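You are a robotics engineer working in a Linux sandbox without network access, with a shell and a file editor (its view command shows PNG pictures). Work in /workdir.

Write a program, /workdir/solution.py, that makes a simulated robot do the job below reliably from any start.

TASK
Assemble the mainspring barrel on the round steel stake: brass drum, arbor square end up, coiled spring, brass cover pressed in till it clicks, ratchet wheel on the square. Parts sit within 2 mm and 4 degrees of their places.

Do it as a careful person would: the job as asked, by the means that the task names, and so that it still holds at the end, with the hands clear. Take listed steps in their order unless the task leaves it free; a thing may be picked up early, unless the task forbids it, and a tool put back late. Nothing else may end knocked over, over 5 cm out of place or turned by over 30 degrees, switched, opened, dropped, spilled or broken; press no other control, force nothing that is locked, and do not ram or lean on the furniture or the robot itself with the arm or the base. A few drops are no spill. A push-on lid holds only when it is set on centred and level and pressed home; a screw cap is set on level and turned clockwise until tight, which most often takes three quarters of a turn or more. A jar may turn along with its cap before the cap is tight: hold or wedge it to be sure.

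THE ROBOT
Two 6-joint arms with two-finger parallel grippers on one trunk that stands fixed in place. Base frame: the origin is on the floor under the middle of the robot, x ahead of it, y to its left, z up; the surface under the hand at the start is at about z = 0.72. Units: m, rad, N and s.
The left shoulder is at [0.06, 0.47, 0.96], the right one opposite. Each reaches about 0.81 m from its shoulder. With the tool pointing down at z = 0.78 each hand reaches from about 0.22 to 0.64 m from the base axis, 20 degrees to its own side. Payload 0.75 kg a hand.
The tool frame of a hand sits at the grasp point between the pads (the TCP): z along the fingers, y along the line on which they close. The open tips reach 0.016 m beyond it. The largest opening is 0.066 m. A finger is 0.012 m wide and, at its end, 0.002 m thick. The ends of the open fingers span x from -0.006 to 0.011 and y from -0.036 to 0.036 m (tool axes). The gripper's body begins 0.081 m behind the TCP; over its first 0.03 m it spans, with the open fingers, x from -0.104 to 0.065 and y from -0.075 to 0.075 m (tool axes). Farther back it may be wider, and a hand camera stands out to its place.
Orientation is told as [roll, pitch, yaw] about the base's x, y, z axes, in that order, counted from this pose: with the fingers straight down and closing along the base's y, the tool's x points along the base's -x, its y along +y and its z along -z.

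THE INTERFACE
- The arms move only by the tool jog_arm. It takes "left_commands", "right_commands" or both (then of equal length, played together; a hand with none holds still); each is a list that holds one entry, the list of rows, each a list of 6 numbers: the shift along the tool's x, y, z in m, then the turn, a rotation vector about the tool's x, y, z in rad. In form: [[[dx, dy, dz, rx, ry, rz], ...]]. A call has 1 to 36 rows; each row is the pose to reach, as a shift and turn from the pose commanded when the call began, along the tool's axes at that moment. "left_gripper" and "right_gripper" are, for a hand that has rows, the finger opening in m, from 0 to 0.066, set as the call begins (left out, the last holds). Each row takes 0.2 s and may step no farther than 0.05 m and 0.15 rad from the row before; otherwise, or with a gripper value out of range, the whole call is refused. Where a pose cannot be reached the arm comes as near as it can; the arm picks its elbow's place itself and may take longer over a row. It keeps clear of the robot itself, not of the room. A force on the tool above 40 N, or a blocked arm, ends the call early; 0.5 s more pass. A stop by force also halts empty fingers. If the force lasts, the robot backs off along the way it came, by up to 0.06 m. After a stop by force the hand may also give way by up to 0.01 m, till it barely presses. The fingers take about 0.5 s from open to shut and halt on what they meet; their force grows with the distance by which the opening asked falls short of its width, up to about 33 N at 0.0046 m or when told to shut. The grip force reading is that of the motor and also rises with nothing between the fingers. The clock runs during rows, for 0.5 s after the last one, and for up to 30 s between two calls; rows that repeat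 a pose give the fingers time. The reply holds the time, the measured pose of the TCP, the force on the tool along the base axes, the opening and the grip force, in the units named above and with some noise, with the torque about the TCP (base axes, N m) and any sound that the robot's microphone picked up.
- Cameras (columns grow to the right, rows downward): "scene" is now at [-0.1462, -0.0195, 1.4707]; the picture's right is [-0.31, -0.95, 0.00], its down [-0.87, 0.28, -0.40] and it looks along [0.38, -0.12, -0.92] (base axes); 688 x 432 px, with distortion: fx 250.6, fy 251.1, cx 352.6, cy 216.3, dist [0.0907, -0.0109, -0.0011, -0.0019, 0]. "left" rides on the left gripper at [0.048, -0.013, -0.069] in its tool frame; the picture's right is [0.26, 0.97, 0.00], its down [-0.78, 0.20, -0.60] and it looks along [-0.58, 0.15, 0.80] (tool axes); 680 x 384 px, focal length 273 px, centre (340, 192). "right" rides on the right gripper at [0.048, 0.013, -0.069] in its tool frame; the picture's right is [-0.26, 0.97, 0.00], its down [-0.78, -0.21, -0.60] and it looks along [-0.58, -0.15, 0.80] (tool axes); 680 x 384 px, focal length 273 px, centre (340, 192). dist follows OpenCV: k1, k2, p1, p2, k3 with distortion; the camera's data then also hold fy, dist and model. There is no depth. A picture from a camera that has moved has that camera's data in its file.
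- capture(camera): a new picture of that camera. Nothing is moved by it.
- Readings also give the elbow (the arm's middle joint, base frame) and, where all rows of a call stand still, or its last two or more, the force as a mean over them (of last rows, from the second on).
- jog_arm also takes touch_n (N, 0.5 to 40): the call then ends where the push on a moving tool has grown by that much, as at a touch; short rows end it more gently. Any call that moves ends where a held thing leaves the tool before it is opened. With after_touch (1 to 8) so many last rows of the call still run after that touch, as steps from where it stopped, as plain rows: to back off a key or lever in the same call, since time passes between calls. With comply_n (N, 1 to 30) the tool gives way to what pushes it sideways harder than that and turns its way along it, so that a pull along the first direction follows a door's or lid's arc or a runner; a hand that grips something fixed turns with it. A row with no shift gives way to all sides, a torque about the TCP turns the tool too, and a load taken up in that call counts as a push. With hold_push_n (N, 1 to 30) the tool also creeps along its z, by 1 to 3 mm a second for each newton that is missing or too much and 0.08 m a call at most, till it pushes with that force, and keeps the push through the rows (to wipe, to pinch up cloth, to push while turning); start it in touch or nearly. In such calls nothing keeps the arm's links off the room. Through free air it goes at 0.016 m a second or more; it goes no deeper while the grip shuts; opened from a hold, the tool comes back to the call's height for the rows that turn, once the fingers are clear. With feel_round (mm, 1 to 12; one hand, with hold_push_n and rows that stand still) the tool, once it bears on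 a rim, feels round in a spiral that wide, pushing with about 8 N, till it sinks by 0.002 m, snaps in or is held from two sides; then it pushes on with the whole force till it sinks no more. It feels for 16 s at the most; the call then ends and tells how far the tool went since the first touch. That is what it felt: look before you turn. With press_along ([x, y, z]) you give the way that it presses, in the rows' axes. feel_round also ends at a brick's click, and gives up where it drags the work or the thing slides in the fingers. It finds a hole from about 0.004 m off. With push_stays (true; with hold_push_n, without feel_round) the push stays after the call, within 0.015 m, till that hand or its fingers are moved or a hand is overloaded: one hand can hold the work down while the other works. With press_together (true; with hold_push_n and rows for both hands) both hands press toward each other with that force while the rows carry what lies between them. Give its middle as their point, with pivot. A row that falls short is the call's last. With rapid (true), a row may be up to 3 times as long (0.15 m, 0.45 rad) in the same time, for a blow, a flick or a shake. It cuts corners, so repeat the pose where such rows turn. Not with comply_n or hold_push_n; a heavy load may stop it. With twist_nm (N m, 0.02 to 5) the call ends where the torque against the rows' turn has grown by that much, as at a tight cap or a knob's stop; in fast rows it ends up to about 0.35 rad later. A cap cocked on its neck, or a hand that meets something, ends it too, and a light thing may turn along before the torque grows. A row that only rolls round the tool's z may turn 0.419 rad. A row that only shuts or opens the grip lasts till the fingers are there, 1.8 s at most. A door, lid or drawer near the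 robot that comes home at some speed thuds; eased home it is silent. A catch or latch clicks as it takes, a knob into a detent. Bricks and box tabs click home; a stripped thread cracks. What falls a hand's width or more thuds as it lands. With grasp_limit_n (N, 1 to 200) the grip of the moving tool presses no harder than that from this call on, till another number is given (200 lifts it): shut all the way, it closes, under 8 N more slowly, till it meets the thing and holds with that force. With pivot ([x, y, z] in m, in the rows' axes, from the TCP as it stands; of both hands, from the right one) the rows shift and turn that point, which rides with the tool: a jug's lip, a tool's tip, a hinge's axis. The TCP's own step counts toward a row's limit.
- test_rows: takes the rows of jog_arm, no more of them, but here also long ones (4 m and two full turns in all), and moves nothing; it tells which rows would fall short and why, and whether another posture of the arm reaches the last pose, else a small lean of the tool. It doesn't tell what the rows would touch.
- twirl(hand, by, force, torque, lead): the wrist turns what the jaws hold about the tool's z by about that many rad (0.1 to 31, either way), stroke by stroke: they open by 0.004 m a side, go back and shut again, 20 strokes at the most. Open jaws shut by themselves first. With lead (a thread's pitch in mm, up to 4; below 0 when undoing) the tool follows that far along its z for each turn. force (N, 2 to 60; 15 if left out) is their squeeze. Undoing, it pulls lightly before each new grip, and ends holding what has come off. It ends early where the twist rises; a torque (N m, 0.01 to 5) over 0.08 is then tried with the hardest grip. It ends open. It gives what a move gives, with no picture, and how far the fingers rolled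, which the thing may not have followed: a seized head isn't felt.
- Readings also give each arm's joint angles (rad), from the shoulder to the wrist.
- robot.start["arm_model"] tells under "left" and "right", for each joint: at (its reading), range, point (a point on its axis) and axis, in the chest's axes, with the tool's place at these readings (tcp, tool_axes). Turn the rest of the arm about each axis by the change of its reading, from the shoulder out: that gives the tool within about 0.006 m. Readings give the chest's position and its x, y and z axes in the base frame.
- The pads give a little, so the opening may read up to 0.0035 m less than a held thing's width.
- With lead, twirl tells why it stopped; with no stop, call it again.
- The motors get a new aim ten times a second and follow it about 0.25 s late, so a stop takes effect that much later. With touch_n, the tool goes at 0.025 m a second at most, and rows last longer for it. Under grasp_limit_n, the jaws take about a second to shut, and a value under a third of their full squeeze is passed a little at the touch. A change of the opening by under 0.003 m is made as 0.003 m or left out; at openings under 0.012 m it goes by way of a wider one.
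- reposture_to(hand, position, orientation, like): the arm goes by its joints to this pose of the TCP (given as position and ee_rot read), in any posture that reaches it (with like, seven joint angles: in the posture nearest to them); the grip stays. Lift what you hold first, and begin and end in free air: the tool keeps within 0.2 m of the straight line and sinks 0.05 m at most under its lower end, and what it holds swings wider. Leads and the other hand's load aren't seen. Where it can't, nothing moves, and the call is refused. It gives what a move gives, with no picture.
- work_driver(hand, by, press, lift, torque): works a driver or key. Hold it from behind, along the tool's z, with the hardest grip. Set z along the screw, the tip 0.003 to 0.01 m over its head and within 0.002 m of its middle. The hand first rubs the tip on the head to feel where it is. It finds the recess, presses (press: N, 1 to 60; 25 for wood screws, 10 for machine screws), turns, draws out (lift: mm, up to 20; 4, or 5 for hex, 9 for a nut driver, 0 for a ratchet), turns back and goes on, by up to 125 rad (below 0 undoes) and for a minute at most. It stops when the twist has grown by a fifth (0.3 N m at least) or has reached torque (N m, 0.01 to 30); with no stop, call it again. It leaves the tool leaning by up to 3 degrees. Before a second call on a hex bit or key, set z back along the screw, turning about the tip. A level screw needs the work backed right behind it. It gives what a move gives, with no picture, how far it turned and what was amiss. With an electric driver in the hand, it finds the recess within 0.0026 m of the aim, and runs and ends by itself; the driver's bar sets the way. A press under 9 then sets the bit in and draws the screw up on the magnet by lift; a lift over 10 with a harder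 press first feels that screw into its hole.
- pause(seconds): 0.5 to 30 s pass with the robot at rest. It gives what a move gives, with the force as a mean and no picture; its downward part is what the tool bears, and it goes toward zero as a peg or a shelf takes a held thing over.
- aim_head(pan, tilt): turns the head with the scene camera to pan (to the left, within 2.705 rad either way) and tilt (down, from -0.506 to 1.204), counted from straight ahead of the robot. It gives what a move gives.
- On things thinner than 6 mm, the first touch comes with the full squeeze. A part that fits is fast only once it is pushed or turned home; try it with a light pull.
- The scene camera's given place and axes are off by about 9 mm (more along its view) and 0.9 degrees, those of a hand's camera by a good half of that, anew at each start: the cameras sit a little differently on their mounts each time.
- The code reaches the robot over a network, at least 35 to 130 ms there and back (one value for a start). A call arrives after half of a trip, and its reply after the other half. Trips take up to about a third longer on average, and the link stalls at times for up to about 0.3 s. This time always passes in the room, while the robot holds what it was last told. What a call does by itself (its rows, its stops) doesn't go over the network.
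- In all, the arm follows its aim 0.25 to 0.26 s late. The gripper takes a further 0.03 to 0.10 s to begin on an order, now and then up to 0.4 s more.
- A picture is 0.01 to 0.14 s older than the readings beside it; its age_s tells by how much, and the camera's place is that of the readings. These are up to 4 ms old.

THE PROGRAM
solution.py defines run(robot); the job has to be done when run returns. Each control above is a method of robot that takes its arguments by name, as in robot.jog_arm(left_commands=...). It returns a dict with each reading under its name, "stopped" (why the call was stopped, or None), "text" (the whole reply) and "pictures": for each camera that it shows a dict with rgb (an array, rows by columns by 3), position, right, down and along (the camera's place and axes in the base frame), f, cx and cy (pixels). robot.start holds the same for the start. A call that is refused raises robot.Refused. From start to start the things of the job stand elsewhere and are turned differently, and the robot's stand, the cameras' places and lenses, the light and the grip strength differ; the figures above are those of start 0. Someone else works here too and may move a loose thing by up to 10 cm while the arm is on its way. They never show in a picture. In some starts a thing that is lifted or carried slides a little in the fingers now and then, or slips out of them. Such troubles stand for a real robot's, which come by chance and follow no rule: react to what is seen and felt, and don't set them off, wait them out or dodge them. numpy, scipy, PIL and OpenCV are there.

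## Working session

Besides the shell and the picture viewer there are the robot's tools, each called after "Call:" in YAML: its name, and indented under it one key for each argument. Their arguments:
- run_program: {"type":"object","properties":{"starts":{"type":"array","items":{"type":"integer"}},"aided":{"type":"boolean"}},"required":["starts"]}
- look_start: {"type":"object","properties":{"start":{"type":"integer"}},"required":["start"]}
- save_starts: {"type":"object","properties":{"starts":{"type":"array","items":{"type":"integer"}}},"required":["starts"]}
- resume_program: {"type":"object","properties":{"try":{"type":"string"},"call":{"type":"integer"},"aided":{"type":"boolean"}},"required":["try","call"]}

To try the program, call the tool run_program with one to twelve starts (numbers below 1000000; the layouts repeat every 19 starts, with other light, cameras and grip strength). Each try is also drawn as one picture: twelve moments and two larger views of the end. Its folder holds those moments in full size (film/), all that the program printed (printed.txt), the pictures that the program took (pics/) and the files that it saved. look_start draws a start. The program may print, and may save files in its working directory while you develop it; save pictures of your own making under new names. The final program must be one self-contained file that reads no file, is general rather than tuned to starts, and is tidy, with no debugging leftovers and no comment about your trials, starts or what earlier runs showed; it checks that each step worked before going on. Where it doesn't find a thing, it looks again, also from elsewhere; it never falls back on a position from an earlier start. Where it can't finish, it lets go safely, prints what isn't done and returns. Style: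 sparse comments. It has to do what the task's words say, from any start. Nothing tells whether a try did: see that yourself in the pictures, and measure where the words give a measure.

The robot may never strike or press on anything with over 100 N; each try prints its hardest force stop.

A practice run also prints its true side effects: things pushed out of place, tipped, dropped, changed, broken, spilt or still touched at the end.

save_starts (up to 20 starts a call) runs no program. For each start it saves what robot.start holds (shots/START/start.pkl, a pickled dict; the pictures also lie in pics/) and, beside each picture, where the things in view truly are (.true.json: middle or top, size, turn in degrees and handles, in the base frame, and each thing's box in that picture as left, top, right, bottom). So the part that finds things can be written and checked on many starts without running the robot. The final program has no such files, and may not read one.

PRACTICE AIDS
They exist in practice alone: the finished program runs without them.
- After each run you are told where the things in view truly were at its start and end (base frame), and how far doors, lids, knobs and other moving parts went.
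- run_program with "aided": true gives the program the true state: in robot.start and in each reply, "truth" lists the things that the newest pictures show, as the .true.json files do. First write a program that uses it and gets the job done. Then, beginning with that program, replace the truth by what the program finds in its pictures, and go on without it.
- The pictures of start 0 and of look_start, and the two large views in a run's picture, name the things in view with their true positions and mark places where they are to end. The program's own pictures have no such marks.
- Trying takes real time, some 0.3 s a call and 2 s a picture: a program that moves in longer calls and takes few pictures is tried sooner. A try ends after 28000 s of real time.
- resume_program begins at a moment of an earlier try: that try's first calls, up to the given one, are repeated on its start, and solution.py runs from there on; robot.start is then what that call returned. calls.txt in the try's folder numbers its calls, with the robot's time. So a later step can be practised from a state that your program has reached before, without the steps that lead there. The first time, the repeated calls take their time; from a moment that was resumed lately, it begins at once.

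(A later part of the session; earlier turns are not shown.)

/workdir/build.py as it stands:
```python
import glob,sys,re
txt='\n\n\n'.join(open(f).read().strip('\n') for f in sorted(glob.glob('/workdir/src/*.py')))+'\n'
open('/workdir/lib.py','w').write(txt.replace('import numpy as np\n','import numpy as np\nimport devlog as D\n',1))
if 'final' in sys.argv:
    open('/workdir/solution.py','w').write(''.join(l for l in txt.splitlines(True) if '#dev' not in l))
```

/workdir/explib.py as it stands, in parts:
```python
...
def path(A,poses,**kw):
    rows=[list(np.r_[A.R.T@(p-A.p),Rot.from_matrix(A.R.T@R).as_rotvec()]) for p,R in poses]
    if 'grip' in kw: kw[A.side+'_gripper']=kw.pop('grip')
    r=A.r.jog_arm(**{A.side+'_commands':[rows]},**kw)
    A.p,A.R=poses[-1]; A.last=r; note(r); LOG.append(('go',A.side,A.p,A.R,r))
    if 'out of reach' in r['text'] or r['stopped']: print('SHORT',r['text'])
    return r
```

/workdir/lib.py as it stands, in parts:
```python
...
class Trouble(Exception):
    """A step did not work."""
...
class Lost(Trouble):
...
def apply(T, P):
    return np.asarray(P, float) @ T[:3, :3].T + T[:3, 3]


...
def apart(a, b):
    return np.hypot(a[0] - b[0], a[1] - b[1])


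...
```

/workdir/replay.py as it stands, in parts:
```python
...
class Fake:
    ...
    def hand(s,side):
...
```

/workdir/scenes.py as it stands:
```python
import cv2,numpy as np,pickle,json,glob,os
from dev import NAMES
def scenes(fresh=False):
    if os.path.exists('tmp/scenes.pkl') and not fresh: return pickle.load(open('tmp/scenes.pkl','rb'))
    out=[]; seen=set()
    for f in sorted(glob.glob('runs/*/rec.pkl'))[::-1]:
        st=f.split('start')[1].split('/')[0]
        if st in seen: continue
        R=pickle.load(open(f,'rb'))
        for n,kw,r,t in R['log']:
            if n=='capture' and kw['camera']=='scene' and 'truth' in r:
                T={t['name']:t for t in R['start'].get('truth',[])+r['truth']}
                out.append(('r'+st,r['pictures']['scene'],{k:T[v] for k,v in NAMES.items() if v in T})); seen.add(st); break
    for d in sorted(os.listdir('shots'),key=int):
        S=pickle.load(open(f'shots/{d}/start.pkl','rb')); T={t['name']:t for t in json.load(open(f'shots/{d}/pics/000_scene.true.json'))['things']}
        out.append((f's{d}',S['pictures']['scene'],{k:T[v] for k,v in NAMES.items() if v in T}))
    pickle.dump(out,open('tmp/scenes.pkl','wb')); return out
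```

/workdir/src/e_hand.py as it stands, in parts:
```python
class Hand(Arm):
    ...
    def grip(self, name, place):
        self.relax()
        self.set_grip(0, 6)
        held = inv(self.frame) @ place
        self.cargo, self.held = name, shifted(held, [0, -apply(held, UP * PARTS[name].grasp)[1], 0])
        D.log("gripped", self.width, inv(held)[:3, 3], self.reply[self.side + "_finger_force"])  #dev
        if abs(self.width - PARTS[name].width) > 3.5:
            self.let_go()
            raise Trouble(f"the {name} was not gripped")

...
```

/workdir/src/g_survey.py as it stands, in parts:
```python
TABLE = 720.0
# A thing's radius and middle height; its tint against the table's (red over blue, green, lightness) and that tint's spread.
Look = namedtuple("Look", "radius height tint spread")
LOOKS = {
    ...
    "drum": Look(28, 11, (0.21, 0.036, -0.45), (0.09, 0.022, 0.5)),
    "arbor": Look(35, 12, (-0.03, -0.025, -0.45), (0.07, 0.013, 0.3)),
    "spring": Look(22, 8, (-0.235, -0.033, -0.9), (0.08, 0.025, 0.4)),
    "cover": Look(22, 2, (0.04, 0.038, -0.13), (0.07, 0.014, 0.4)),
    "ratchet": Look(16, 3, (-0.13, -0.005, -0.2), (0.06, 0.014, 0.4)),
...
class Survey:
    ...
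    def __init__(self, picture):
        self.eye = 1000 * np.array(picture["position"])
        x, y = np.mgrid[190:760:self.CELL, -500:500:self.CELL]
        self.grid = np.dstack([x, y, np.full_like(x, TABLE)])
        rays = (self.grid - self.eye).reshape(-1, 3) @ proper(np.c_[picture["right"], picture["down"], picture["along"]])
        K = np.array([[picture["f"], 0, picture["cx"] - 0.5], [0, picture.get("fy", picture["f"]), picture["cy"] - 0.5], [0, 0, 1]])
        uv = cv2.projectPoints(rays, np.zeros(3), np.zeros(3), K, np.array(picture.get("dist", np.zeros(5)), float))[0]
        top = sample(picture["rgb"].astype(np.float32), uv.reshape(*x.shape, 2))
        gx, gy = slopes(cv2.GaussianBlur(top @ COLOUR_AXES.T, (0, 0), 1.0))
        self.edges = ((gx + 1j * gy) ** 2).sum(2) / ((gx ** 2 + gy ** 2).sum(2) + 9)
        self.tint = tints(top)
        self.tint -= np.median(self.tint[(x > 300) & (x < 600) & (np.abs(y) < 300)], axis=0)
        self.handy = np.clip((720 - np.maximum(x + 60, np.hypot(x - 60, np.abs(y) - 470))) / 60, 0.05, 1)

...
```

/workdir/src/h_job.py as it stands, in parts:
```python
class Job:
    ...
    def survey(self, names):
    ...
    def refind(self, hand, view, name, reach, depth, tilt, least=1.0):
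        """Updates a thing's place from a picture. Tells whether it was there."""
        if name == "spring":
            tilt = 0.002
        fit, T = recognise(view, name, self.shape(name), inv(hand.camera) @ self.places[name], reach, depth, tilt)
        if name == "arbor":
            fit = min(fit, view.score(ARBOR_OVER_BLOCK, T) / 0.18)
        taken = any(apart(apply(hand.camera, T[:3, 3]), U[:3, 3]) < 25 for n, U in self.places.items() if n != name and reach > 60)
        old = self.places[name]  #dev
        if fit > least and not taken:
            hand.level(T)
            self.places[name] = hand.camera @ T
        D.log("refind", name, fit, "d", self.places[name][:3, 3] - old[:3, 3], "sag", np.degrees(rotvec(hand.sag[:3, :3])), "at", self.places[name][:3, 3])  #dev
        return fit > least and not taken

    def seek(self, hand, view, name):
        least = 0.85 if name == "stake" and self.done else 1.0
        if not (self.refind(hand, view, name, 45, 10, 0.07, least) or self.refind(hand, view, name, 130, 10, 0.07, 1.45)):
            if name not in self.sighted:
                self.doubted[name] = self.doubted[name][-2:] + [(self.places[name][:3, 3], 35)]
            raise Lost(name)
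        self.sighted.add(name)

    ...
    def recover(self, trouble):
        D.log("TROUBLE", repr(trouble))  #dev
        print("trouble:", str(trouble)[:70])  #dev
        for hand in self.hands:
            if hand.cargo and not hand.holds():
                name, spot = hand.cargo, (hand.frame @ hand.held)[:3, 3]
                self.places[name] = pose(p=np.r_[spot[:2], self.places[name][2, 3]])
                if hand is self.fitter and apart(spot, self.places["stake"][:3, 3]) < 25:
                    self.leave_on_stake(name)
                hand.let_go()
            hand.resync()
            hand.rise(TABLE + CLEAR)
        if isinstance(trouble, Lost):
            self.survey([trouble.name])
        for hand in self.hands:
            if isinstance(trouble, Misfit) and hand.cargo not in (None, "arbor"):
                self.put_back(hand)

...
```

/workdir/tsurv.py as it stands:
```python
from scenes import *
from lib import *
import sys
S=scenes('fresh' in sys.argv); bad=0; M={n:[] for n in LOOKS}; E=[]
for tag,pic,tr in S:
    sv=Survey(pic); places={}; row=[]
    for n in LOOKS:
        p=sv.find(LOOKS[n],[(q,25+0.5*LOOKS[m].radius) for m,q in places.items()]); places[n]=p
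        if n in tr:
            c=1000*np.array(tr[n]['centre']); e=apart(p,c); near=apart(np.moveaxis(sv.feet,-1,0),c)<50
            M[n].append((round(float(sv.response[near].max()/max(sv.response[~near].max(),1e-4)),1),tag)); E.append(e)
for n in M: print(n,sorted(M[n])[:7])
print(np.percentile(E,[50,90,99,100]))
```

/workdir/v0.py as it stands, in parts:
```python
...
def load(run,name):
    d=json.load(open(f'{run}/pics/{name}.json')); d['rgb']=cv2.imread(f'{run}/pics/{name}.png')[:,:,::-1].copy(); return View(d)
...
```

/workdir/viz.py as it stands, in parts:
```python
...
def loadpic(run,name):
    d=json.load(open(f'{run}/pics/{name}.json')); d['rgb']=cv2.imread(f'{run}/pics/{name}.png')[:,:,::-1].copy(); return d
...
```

```bash
cd /workdir; python3 - <<'E'
import sys; sys.path.insert(0,'tmp'); from ed import sub
sub('g_survey.py','''        self.tint -= np.median(self.tint[(x > 300) & (x < 600) & (np.abs(y) < 300)], axis=0)
''','''        # Glare and cast change the bright wood more than they change the things on it.
        wood = np.median(self.tint[(x > 300) & (x < 600) & (np.abs(y) < 300)], axis=0)
        self.tint -= WOOD + (wood - WOOD) * [0.7, 0.5, 0.7]
''')
sub('g_survey.py','''TABLE = 720.0
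''','''TABLE = 720.0
WOOD = np.array([0.15, -0.002, 6.26])
''')
a='''    "arbor": Look(35, 12, (-0.03, -0.025, -0.45), (0.07, 0.013, 0.3)),
'''
b='''    "spring": Look(22, 8, (-0.235, -0.033, -0.9), (0.08, 0.025, 0.4)),
'''
sub('g_survey.py',a+b,b+a)
sub('h_job.py','''        taken = any(apart(apply(hand.camera, T[:3, 3]), U[:3, 3]) < 25 for n, U in self.places.items() if n != name and reach > 60)
        old = self.places[name]  #dev
        if fit > least and not taken:
''','''        spot = apply(hand.camera, T[:3, 3])
        # A look-alike of another size seems to hover, or to be sunk in the table.
        mistaken = abs(spot[2] - self.places[name][2, 3]) > 25
        mistaken |= reach > 60 and any(apart(spot, U[:3, 3]) < 25 for n, U in self.places.items() if n != name)
        old = self.places[name]  #dev
        if fit > least and not mistaken:
''')
sub('h_job.py','''        return fit > least and not taken''','''        return fit > least and not mistaken''')
sub('h_job.py','''            if name not in self.sighted:
                self.doubted[name] = self.doubted[name][-2:] + [(self.places[name][:3, 3], 35)]
            raise Lost(name)
''','''            raise Lost(name)
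''')
sub('h_job.py','''        if isinstance(trouble, Lost):
            self.survey([trouble.name])
''','''        if isinstance(trouble, Lost):
            if trouble.name not in self.sighted or self.setbacks > 3:
                self.doubted[trouble.name] = self.doubted[trouble.name][-2:] + [(self.places[trouble.name][:3, 3], 35)]
            self.survey([trouble.name])
''')
sub('e_hand.py','''            raise Trouble(f"the {name} was not gripped")''','''            raise Lost(name)''')
E
python3 build.py; python3 - <<'E'
import sys; sys.path.insert(0,'/workdir')
import pickle; from viz import loadpic
S=pickle.load(open('tmp/scenes.pkl','rb'))
tr=dict(drum=[.388,.16],arbor=[.408,.286],spring=[.307,.25],ratchet=[.463,.139],cover=[.399,-.122],stake=[.42,.05])
S.append(('u85',loadpic('runs/026_start85','016_scene'),{k:dict(centre=v) for k,v in tr.items()})); pickle.dump(S,open('tmp/scenes.pkl','wb'))
E
python3 tsurv.py
```

```text
stake [(2.0, 'r59'), (2.1, 'r72'), (2.1, 'r76'), (2.1, 's106'), (2.8, 'r0'), (2.8, 'r49'), (2.9, 's103')]
drum [(1.6, 'u85'), (1.8, 'r47'), (2.1, 'r28'), (2.4, 'r78'), (2.5, 'r72'), (3.4, 'r5'), (3.4, 'r59')]
spring [(4.7, 'r69'), (5.1, 's11'), (5.4, 's10'), (5.7, 'r83'), (5.9, 's0'), (6.0, 's100'), (6.1, 'r49')]
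arbor [(1.4, 'r1'), (1.5, 'r59'), (1.9, 'r2'), (1.9, 'u85'), (2.0, 'r72'), (2.0, 's106'), (2.1, 's2')]
cover [(0.8, 'r47'), (1.0, 's106'), (1.6, 's112'), (1.9, 'r72'), (2.9, 'u85'), (3.2, 'r5'), (5.9, 'r28')]
ratchet [(0.8, 's112'), (1.1, 'u85'), (1.7, 's106'), (2.3, 's103'), (2.6, 'r47'), (3.7, 'r55'), (3.9, 's0')]
[ 14.43  28.14  41.   310.29]
```

```bash
cd /workdir; cat > chk.py <<'E'
import sys,glob,re,numpy as np,collections
num=lambda s:[float(x) for x in re.findall(r'-?\d+\.?\d*',s)]
S=collections.defaultdict(list)
for f in sorted(sum([glob.glob(f'runs/{r}_*/log.txt') for r in sys.argv[1:]],[])):
    ph=None
    for l in open(f):
        w=l.split()
        if '=====' in l: ph=w[2]
        if len(w)>2 and w[1]=='seat' and w[2]==ph and ph!='spring':
            n=num(l); S[ph].append((n[1],np.hypot(n[2],n[3]),n[4],f[5:16]))
for k,v in S.items():
    a=np.array([x[:3] for x in v]); print(k,len(a),'fit',np.percentile(a[:,0],[0,5,50]).round(2),min(v)[3],'off',np.percentile(a[:,1],[50,95,100]).round(2),'z',np.percentile(a[:,2],[0,5,50,95,100]).round(1))
E
python3 chk.py 021 022 023 025; grep -c "heard: snap" runs/02[1235]_*/log.txt | cut -d: -f2 | sort | uniq -c; grep -h "heard" runs/02[1235]_*/log.txt | grep -o "heard[^']*" | sort | uniq -c; for f in runs/02[1235]_*/log.txt; do grep -c " press " $f; done | sort -n | uniq -c | xargs
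```

```text
drum 43 fit [1.68 1.89 2.13] 025_start83 off [0.2  0.3  0.32] z [25.7 25.8 26.  26.5 26.8]
arbor 43 fit [1.56 1.68 2.03] 021_start46 off [0.32 0.5  0.54] z [17.6 17.6 17.7 17.9 18. ]
cover 39 fit [2.14 2.22 2.46] 021_start46 off [0.2 0.5 0.7] z [45.4 45.6 45.9 46.6 47.3]
ratchet 38 fit [1.08 1.48 1.85] 021_start46 off [0.22 0.71 1.43] z [57.2 57.5 57.9 59.  59.4]
      5 0
     39 1
     39 heard: snap
      3 heard: thud
5 0 3 2 13 3 12 4 8 5 2 6 1 7
```

```bash
cd /workdir && ls && wc -l src/*.py && python3 build.py && python3 -c "import lib; print('ok')" && cat tmp/sol_dev.py && cat build.py
```

```text
__pycache__
build.py
chk.py
crop.py
data.py
dev.py
devlog.py
dims.py
exp.py
explib.py
ins.py
layouts.txt
lg.sh
lib.py
m2.py
meas.py
models.py
mont.py
moved.py
mv.py
outs.py
pics
plot.py
replay.py
runs
scenes.py
shots
slides.py
solution.py
src
start0
surv.py
tmp
tsurv.py
twide.py
v0.py
viz.py
zoom.py
  108 src/a_base.py
   93 src/b1_shape.py
   55 src/b2_parts.py
  239 src/b3_view.py
   65 src/c_kin.py
  199 src/d_arm.py
  104 src/e_hand.py
   37 src/f_plan.py
   68 src/g_survey.py
  413 src/h_job.py
    9 src/z_run.py
 1390 total
ok
import sys; sys.path.insert(0,'/workdir')
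import lib, devlog
def run(robot):
    devlog.wrap_run(robot, lib.run)
import glob,sys,re
txt='\n\n\n'.join(open(f).read().strip('\n') for f in sorted(glob.glob('/workdir/src/*.py')))+'\n'
open('/workdir/lib.py','w').write(txt.replace('import numpy as np\n','import numpy as np\nimport devlog as D\n',1))
if 'final' in sys.argv:
    open('/workdir/solution.py','w').write(''.join(l for l in txt.splitlines(True) if '#dev' not in l))
```

```bash
cd /workdir && cat src/h_job.py src/z_run.py
```

```text
class Job:
    """Keeps where the things are, and takes the parts to the stake one by one."""

    def __init__(self, robot):
        self.robot = robot
        self.hands = self.fitter, self.helper = [Hand(robot, side) for side in ("left", "right")]
        self.places = {}
        self.seats = {"stake": np.eye(4)}
        self.doubted = {name: [] for name in LOOKS}
        self.sighted = set()
        self.survey_error = np.zeros(3)
        self.stake_yaw = None
        self.footprints = []
        self.done = []
        self.setbacks = 0

    # Finding things

    def survey(self, names):
        for hand in self.hands:
            hand.park()
        self.robot.aim_head(pan=0.25 * np.sin(2.0 * self.setbacks), tilt=0.95)
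        table = Survey(self.robot.capture(camera="scene")["pictures"]["scene"])
        for name in names:
            others = [(T[:3, 3], 25 + 0.5 * LOOKS[n].radius) for n, T in self.places.items() if n != name and n in LOOKS]
            look = LOOKS["drum"]._replace(height=38) if name == "stake" and "drum" in self.seats else LOOKS[name]
            spot = table.find(look, [(p - self.survey_error, r) for p, r in self.doubted[name] + others])
            self.sighted.discard(name)
            self.places[name] = pose(p=spot + self.survey_error + UP * 10 * (name == "arbor"))
            D.log("survey", name, self.places[name][:3, 3], table.peak, D.truth(name))  #dev

    def shape(self, name):
        if name == "stake":
            return Group([(SHAPES[n], T) for n, T in self.seats.items()])
        return SHAPES["arbor in block" if name == "arbor" else name]

    def obstacles(self, *without):
        return np.vstack([apply(T, self.shape(n).corners()) for n, T in self.places.items() if n not in without])

    def refind(self, hand, view, name, reach, depth, tilt, least=1.0):
        """Updates a thing's place from a picture. Tells whether it was there."""
        if name == "spring":
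            tilt = 0.002
        fit, T = recognise(view, name, self.shape(name), inv(hand.camera) @ self.places[name], reach, depth, tilt)
        if name == "arbor":
            fit = min(fit, view.score(ARBOR_OVER_BLOCK, T) / 0.18)
        spot = apply(hand.camera, T[:3, 3])
        # A look-alike of another size seems to hover, or to be sunk in the table.
        mistaken = abs(spot[2] - self.places[name][2, 3]) > 25
        mistaken |= reach > 60 and any(apart(spot, U[:3, 3]) < 25 for n, U in self.places.items() if n != name)
        old = self.places[name]  #dev
        if fit > least and not mistaken:
            hand.level(T)
            self.places[name] = hand.camera @ T
        D.log("refind", name, fit, "d", self.places[name][:3, 3] - old[:3, 3], "sag", np.degrees(rotvec(hand.sag[:3, :3])), "at", self.places[name][:3, 3])  #dev
        return fit > least and not mistaken

    def seek(self, hand, view, name):
        least = 0.85 if name == "stake" and self.done else 1.0
        if not (self.refind(hand, view, name, 45, 10, 0.07, least) or self.refind(hand, view, name, 130, 10, 0.07, 1.45)):
            raise Lost(name)
        self.sighted.add(name)

    def hold_at_stake(self):
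        return self.fitter.held if self.fitter.cargo else planned_hold(self.fitter, "cover", self.places["stake"])

    def beside_stake(self, yaw):
        """The fitting hand's pose from which it sees the stake past its part."""
        hand = self.fitter
        aside = rot(UP * yaw) @ [0.8, -0.6 * hand.outward, 0] * (18 + LOOKS[hand.cargo].radius + 8 * (self.setbacks % 3) if hand.cargo else 20)
        return stance(yaw, self.places["stake"][:3, 3] + aside + UP * CLEAR, self.hold_at_stake())

    def plan_stake_yaw(self):
        hand, stake = self.fitter, self.places["stake"]
        name, held, yaws = hand.cargo or "drum", self.hold_at_stake(), YAWS
        if name == "ratchet":
            yaws = heading(stake @ self.seats["arbor"]) - heading(stance(0, UP, held) @ held) + YAWS[::12]
        self.stake_yaw = self.choose_yaw(
            hand, lambda yaw: [self.beside_stake(yaw), stance(yaw, stake[:3, 3] + UP * PARTS[name].seat, held)],
            self.obstacles("stake", name), PARTS[name].width + 14, yaws, self.stake_yaw)

    def inspect(self):
        """Looks at the stake from just beside its axis. Returns the fit and the pose on the stake of each part."""
        hand = self.fitter
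        for _ in range(4):
            spot = self.places["stake"][:3, 3]
            if hand.cargo or self.stake_yaw is None or hand.joints_for(self.beside_stake(self.stake_yaw)) is None:
                self.plan_stake_yaw()
            hand.travel(self.beside_stake(self.stake_yaw), None if hand.cargo else 66)
            view = hand.look_past_cargo()
            self.seek(hand, view, "stake")
            if apart(spot, self.places["stake"][:3, 3]) < 15:
                break
        found = {name: self.fit_on_stake(view, name) for name in self.seats if name != "spring"}
        stake = found.pop("stake")[1]
        found = {name: (fit, inv(stake) @ T) for name, (fit, T) in found.items()}
        if "spring" in self.seats:
            coil, rim = (blue_share(view, apply(stake @ self.seats["drum"], circle(r, z, 48))) for r, z in ((16, 18.7), (25, 23.2)))
            found["spring"] = 1.5 * coil, lifted(PARTS["spring"].seat if rim < 0.05 else RIM - 3)
        self.places["stake"] = hand.camera @ stake
        for name, (fit, S) in found.items():
            D.log("  seat", name, fit, S[:3, 3], "tilt", np.degrees(S[:2, 2]), "spin", np.degrees(heading(self.places["stake"] @ S)), D.truth(name))  #dev
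            if fit > 1 and apart(S[:3, 3], (0, 0)) < 2:
                self.seats[name] = pose(S[:3, :3], np.r_[S[:2, 3], PARTS[name].seat])
        D.show(view, [(self.shape("stake"), inv(hand.camera) @ self.places["stake"])], "stack")  #dev
        return found

    def fit_on_stake(self, view, name):
        screens = [(SHAPES[n], inv(self.seats[name]) @ T) for n, T in self.seats.items() if n != name]
        T = inv(self.fitter.camera) @ self.places["stake"] @ self.seats[name]
        spin = 0.1 if name in KEYED else 1e-4
        prior = Prior(T, 0.2, 0.1, 0.04, spin, 12) if name == "arbor" else Prior(T, 1, 0.2 if name == "stake" else 2, 5e-4, spin)
        score, T = view.settle(Group([(SHAPES[name], np.eye(4))], screens), T, prior)
        return score / (0.2 if name == "ratchet" else 0.28), T

    def take_bearings(self):
        """Finds the stake, and from two sights of it how the fitting hand is turned against its readings."""
        hand, guess = self.fitter, self.places["stake"][:3, 3]
        self.inspect()
        error = (self.places["stake"][:3, 3] - guess) * [1, 1, 0]
        if np.linalg.norm(error) < 45:
            self.survey_error = self.survey_error + error
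            self.places.update({n: shifted(T, error) for n, T in self.places.items() if n != "stake"})
        sights = []
        for way in (-1, 1):
            hand.glide(stance(self.stake_yaw, self.places["stake"][:3, 3] + UP * CLEAR + way * 25 * hand.frame[:3, 1], self.hold_at_stake()))
            if self.refind(hand, hand.look(), "stake", 12, 3, 0.02):
                sights.append(complex(*(hand.frame - self.places["stake"])[:2, 3]))
                sights.append(complex(*hand.frame[:2, 3]))
        if len(sights) == 4:
            turn = np.angle((sights[3] - sights[1]) / (sights[2] - sights[0]))
            hand.sag = hand.sag @ pose(rot(hand.frame[2, :3] * turn))
            hand.sags = [(hand.q, hand.sag)]
            D.log("yaw error", np.degrees(turn))  #dev

    # Fetching

    def choose_yaw(self, hand, frames_at, obstacles, opening, yaws=YAWS, so_far=None, extra=lambda yaw: 0.0):
        """The best way to turn the hand for the poses that go with it."""
        options = []
        for yaw in yaws:
            cost = effort(hand, frames_at(yaw), obstacles, opening)
            if cost < np.inf:
                cost += extra(yaw) - (so_far is not None and abs(wrap(yaw - so_far)) < 0.1)
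                options.append((cost + 0.5 * self.setbacks * (1 + np.sin(3 * yaw + 2 * self.setbacks)), yaw))
        for cost, yaw in sorted(options):
            high, low = frames_at(yaw)
            if cost < np.inf and hand.reaches([high, shifted(low, -15 * UP)]):
                D.log("yaw", hand.side, yaw, "cost", cost, hand.joints_for(low))  #dev
                return yaw
        raise Misfit("no pose of the hand reaches there")

    def square_cost(self, yaw, held):
        """The effort at the stake with the ratchet wheel turned to the arbor's square, if it is picked up at this yaw."""
        stake = self.places["stake"]
        yaw += heading(stake @ self.seats["arbor"]) - heading(self.places["ratchet"])
        return min(effort(self.fitter, [stance(yaw + turn, stake[:3, 3] + UP * z, held) for z in (CLEAR, 57)], np.empty((0, 3)), 0)
                   for turn in YAWS[::12])

    def grasp(self, hand, name):
        part = PARTS[name]
        held = planned_hold(hand, name, self.places[name], self.places["stake" if hand is self.fitter else name])
        opening = {"cover": 27, "ratchet": 23}.get(name, min(66, part.width + 18))

        def extra(yaw):
            return self.square_cost(yaw, held) if name == "ratchet" and hand is self.fitter else 0.0

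        def over(z, yaw):
            return stance(yaw, self.places[name][:3, 3] + UP * z, held)

        yaw = None
        for look in range(4):
            high = TABLE + CLEAR + 10 - part.grasp - self.places[name][2, 3]
            yaw = self.choose_yaw(hand, lambda y: [over(high, y), over(0, y)], self.obstacles(name), opening, YAWS, yaw, extra)
            if look and abs(wrap(yaw - heading(hand.frame))) < 0.3 and apart(hand.frame[:3, 3], over(0, yaw)[:3, 3]) < 30:
                break
            hand.travel(over(high, yaw), grip=66)
            self.seek(hand, hand.look(), name)
        hand.glide(over(part.top + 12 - part.grasp, yaw))
        if not self.refind(hand, hand.look(), name, 12, 4, 0.02):
            raise Lost(name)
        # On a hub the finger tips go down till they rest on the disc.
        hover, end = (10, -6) if name in HUBBED else (7, 0)
        for _ in range(3):
            hand.glide(over(hover, yaw), 4, opening)
            if not self.refind(hand, hand.look(), name, 4, 2, 0.02):
                raise Lost(name)
            hand.trim(over(hover - 4, yaw)[:3, 3], (0, 0, 0), 1.5)
            hand.sink(over(end, yaw), give=4.5)
            miss = (hand.frame - over(0, yaw))[:3, 3] @ rot(UP * yaw)
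            D.log("grasp miss", miss)  #dev
            if np.all(np.abs(miss) < [2.8, 4.5, 2.8]):
                return hand.grip(name, self.places[name])
        raise Trouble(f"the fingers did not get to the {name}")

    def pick(self, hand, name):
        self.grasp(hand, name)
        self.footprints += [T[:2, 3] for n, T in self.places.items() if n in (name, "stake") or name == "drum"]
        if name == "arbor":
            self.places["block"] = self.places[name] @ lifted(-10)
        hand.rise(TABLE + CLEAR)
        hand.look_past_cargo()

    def free_spot(self, hand):
        """A bare spot for the hand's part among the places where things have stood, which the fitting hand reaches well."""
        name = hand.cargo
        outline = cv2.convexHull(np.array(self.footprints, np.float32))
        obstacles, options = self.obstacles(name), []
        for x, y in np.mgrid[200:700:20, -300:300:20].reshape(2, -1).T.astype(float):
            spot = np.array([x, y, TABLE])
            faults = [60 - apart(obstacles.T, spot).min(), -cv2.pointPolygonTest(outline, (x, y), True) - 10,
                      apart(self.fitter.chain.shoulder, spot) - 600, apart(hand.chain.shoulder, spot) - 620]
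            options.append((np.maximum(faults, 0) @ [0.3, 0.3, 0.05, 0.05], spot))

        def ease(spot):
            holds = planned_hold(self.fitter, name, pose(p=spot), self.places["stake"]), hand.held
            return -sum(min(effort(arm, [stance(yaw, spot, held)], obstacles, 66) for yaw in YAWS[::2])
                        for arm, held in zip((self.fitter, hand), holds))

        return best((ease(spot) - fault, spot) for fault, spot in sorted(options, key=lambda option: option[0])[:30])[1]

    def put_back(self, hand):
        origin = self.places[hand.cargo][:3, 3]
        self.put_down(hand, origin if origin[2] < TABLE + 15 and hand.cargo != "arbor" else self.free_spot(hand))

    def put_down(self, hand, spot):
        name = hand.cargo
        D.log("spot", spot)  #dev
        yaw = self.choose_yaw(hand, lambda y: [stance(y, spot + UP * z, hand.held) for z in (CLEAR, 0)],
                              self.obstacles(name), PARTS[name].width + 14, so_far=heading(hand.frame))
        hand.travel(stance(yaw, spot + UP * CLEAR, hand.held))
        hand.glide(stance(yaw, spot + UP * 25, hand.held))
        if hand.sink(stance(yaw, spot - UP * 35, hand.held), hand.held[:3, 3]):
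            raise Trouble("the table was not felt")
        self.places[name] = hand.frame @ hand.held
        hand.relax()
        hand.let_go()
        hand.rise(TABLE + CLEAR)

    def fetch(self, name):
        far, near = (apart(self.places[name][:3, 3], hand.chain.shoulder) for hand in (self.fitter, self.helper))
        if far > max(660, near) and name != "arbor":
            self.fitter.park()
            if not self.helper.cargo:
                self.pick(self.helper, name)
            self.put_down(self.helper, self.free_spot(self.helper))
        self.helper.park()
        self.pick(self.fitter, name)

    # Fitting

    def axis_point(self, name, z):
        """The point, z over the table, on the axis that the part goes onto."""
        stake = self.places["stake"]
        if name in ("cover", "ratchet"):
            point = apply(stake @ self.seats["arbor"], UP * PARTS["arbor"].top)
        else:
            point = (stake @ self.seats.get("drum", np.eye(4)))[:3, 3]
        return np.r_[point[:2], stake[2, 3] + z]

    def over_axis(self, z):
        """The fitting hand's pose that has its part on the axis, z over the table."""
        hand = self.fitter
        frame = stance(self.stake_yaw, self.axis_point(hand.cargo, z), hand.held)
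        if hand.cargo == "ratchet":
            turn = wrap(heading(self.places["stake"] @ self.seats["arbor"]) - heading(frame @ hand.held), np.pi / 2)
            frame = stance(self.stake_yaw + turn, self.axis_point(hand.cargo, z), hand.held)
        return frame

    def height(self):
        return (self.fitter.frame @ self.fitter.held - self.places["stake"])[2, 3]

    def state(self, tag):  #dev
        hand = self.fitter  #dev
        D.log(tag, (hand.frame @ hand.held)[:3, 3] - self.axis_point(hand.cargo, 0), "lag", 1000 * (hand.q - hand.aim), hand.reply[hand.side + "_contact_force"])  #dev

    def line_up(self, z, within, offset=np.zeros(3)):
        """Has the part hover on the axis, clear of a height."""
        hand = self.fitter
        hand.glide(self.over_axis(z + 5), step=4)
        if not self.refind(hand, hand.look_past_cargo(), "stake", 6, 1, 0.002, least=0.8):
            raise Trouble("the stake was not seen past the part")
        hand.trim(self.axis_point(hand.cargo, z + 1) + offset, hand.held[:3, 3], within)

    def enter(self, name):
        hand, part = self.fitter, PARTS[name]
        self.inspect()
        if name == "spring":
            self.line_up(PARTS["arbor"].seat + PARTS["arbor"].top, 1.5)
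        elif part.entry < 70:
            hand.glide(self.over_axis(CLEAR - 20))
        for attempt in range(5):
            offset = rot(UP * 2.1 * attempt)[0] * 0.7 * (attempt > 1)
            self.line_up(part.entry, 0.5, offset)
            hand.picture()  #dev
            for force in (0, 1.5, 2.5, 3.5):
                if force:
                    hand.stir(self.axis_point(name, 0) + offset, hand.held[:3, 3], force)
                hand.sink(shifted(self.over_axis(SPRING_RELEASE if name == "spring" else part.entry - 8), offset), hand.held[:3, 3])
                self.state("stirred" if force else "down")  #dev
                if self.height() < part.entry - (4.5 if name == "spring" else 2.5):
                    return
        raise Misfit(f"the {name} did not go in")

    def press(self):
        hand = self.fitter
        for _ in range(11):
            if hand.snapped:
                return
            step = hand.lean_on(-2.5 * UP, hand.held[:3, 3])
            hand.send([hand.aim + step * s for s in (0.33, 0.67, 1)])
            self.state("press")  #dev

    def seat(self, name):
        hand, part = self.fitter, PARTS[name]
        hand.snapped = False
        for force in (0, 1.5, 2.5):
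            if force:
                hand.stir(self.axis_point(name, 0), hand.held[:3, 3], force)
            hand.sink(self.over_axis(SPRING_RELEASE if name == "spring" else part.seat - 5), hand.held[:3, 3])
            self.state("end")  #dev
            if name == "spring" or self.height() < part.seat + (4.5 if name == "cover" else 2.5):
                break
        if name == "cover":
            self.press()
        hand.relax()
        for _ in range(3 if name == "spring" else 0):
            over_rim = hand.lowest() - self.places["stake"][2, 3] - RIM
            D.log("over rim", over_rim)  #dev
            if over_rim > 0.8:
                break
            hand.glide(shifted(hand.frame, UP * (1.8 - over_rim)), 1.5)
        self.leave_on_stake(name)
        hand.let_go({"arbor": 6, "spring": 3.5}.get(name, 14))
        hand.rise(TABLE + CLEAR)

    def leave_on_stake(self, name):
        self.seats[name] = spun(heading(inv(self.places["stake"]) @ self.fitter.frame @ self.fitter.held)) @ lifted(PARTS[name].seat)
        del self.places[name]

    def check(self, name):
        """Looks whether a part sits in its place; if not, it counts as loose again."""
        part = PARTS[name]
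        for _ in range(2):
            fit, S = self.inspect()[name]
            slack = {"ratchet": 3.5, "cover": 4 if self.fitter.snapped else 1}.get(name, 2.5)
            if fit > 1 and apart(S[:3, 3], (0, 0)) < 2 and S[2, 3] < part.seat + slack:
                return
        del self.seats[name]
        self.places[name] = self.places["stake"] @ (S if fit > 1 else lifted(part.entry))
        raise Trouble(f"the {name} is not in its place")

    def recover(self, trouble):
        D.log("TROUBLE", repr(trouble))  #dev
        print("trouble:", str(trouble)[:70])  #dev
        for hand in self.hands:
            if hand.cargo and not hand.holds():
                name, spot = hand.cargo, (hand.frame @ hand.held)[:3, 3]
                self.places[name] = pose(p=np.r_[spot[:2], self.places[name][2, 3]])
                if hand is self.fitter and apart(spot, self.places["stake"][:3, 3]) < 25:
                    self.leave_on_stake(name)
                hand.let_go()
            hand.resync()
            hand.rise(TABLE + CLEAR)
        if isinstance(trouble, Lost):
            if trouble.name not in self.sighted or self.setbacks > 3:
                self.doubted[trouble.name] = self.doubted[trouble.name][-2:] + [(self.places[trouble.name][:3, 3], 35)]
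            self.survey([trouble.name])
        for hand in self.hands:
            if isinstance(trouble, Misfit) and hand.cargo not in (None, "arbor"):
                self.put_back(hand)

    def persist(self, step, *args):
        trouble = None
        for self.setbacks in range(9):
            try:
                if trouble:
                    self.recover(trouble)
                return step(*args)
            except (Trouble, self.robot.Refused) as new:
                trouble = new
        raise trouble

    def fit(self, name):
        if name not in self.seats:
            if not self.fitter.cargo:
                self.fetch(name)
            self.enter(name)
            self.seat(name)
        self.check(name)

    def assemble(self):
        for hand in self.hands:
            self.persist(hand.get_ready)
        self.survey(LOOKS)
        self.fitter, self.helper = sorted(self.hands, key=lambda hand: sum(
            apart(hand.chain.shoulder, self.places[name][:3, 3]) for name in ("stake", "arbor")))
        self.persist(self.take_bearings)
        for name in PARTS:
            D.log("=====", name)  #dev
            D.checkpoint(self, name)  #dev
            self.persist(self.fit, name)
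            self.done.append(name)
        self.fitter.park()

    def give_up(self):
        for hand in self.hands:
            with contextlib.suppress(Trouble, self.robot.Refused):
                hand.resync()
                hand.rise(TABLE + CLEAR)
                if hand.holds():
                    self.put_back(hand)
                hand.park()
def run(robot):
    job = Job(robot)
    try:
        job.assemble()
    except (Trouble, robot.Refused) as trouble:
        print(f"Not done: {', '.join(name for name in PARTS if name not in job.done)}, because {trouble}.")
        job.give_up()
    else:
        print("The barrel is assembled.")
```

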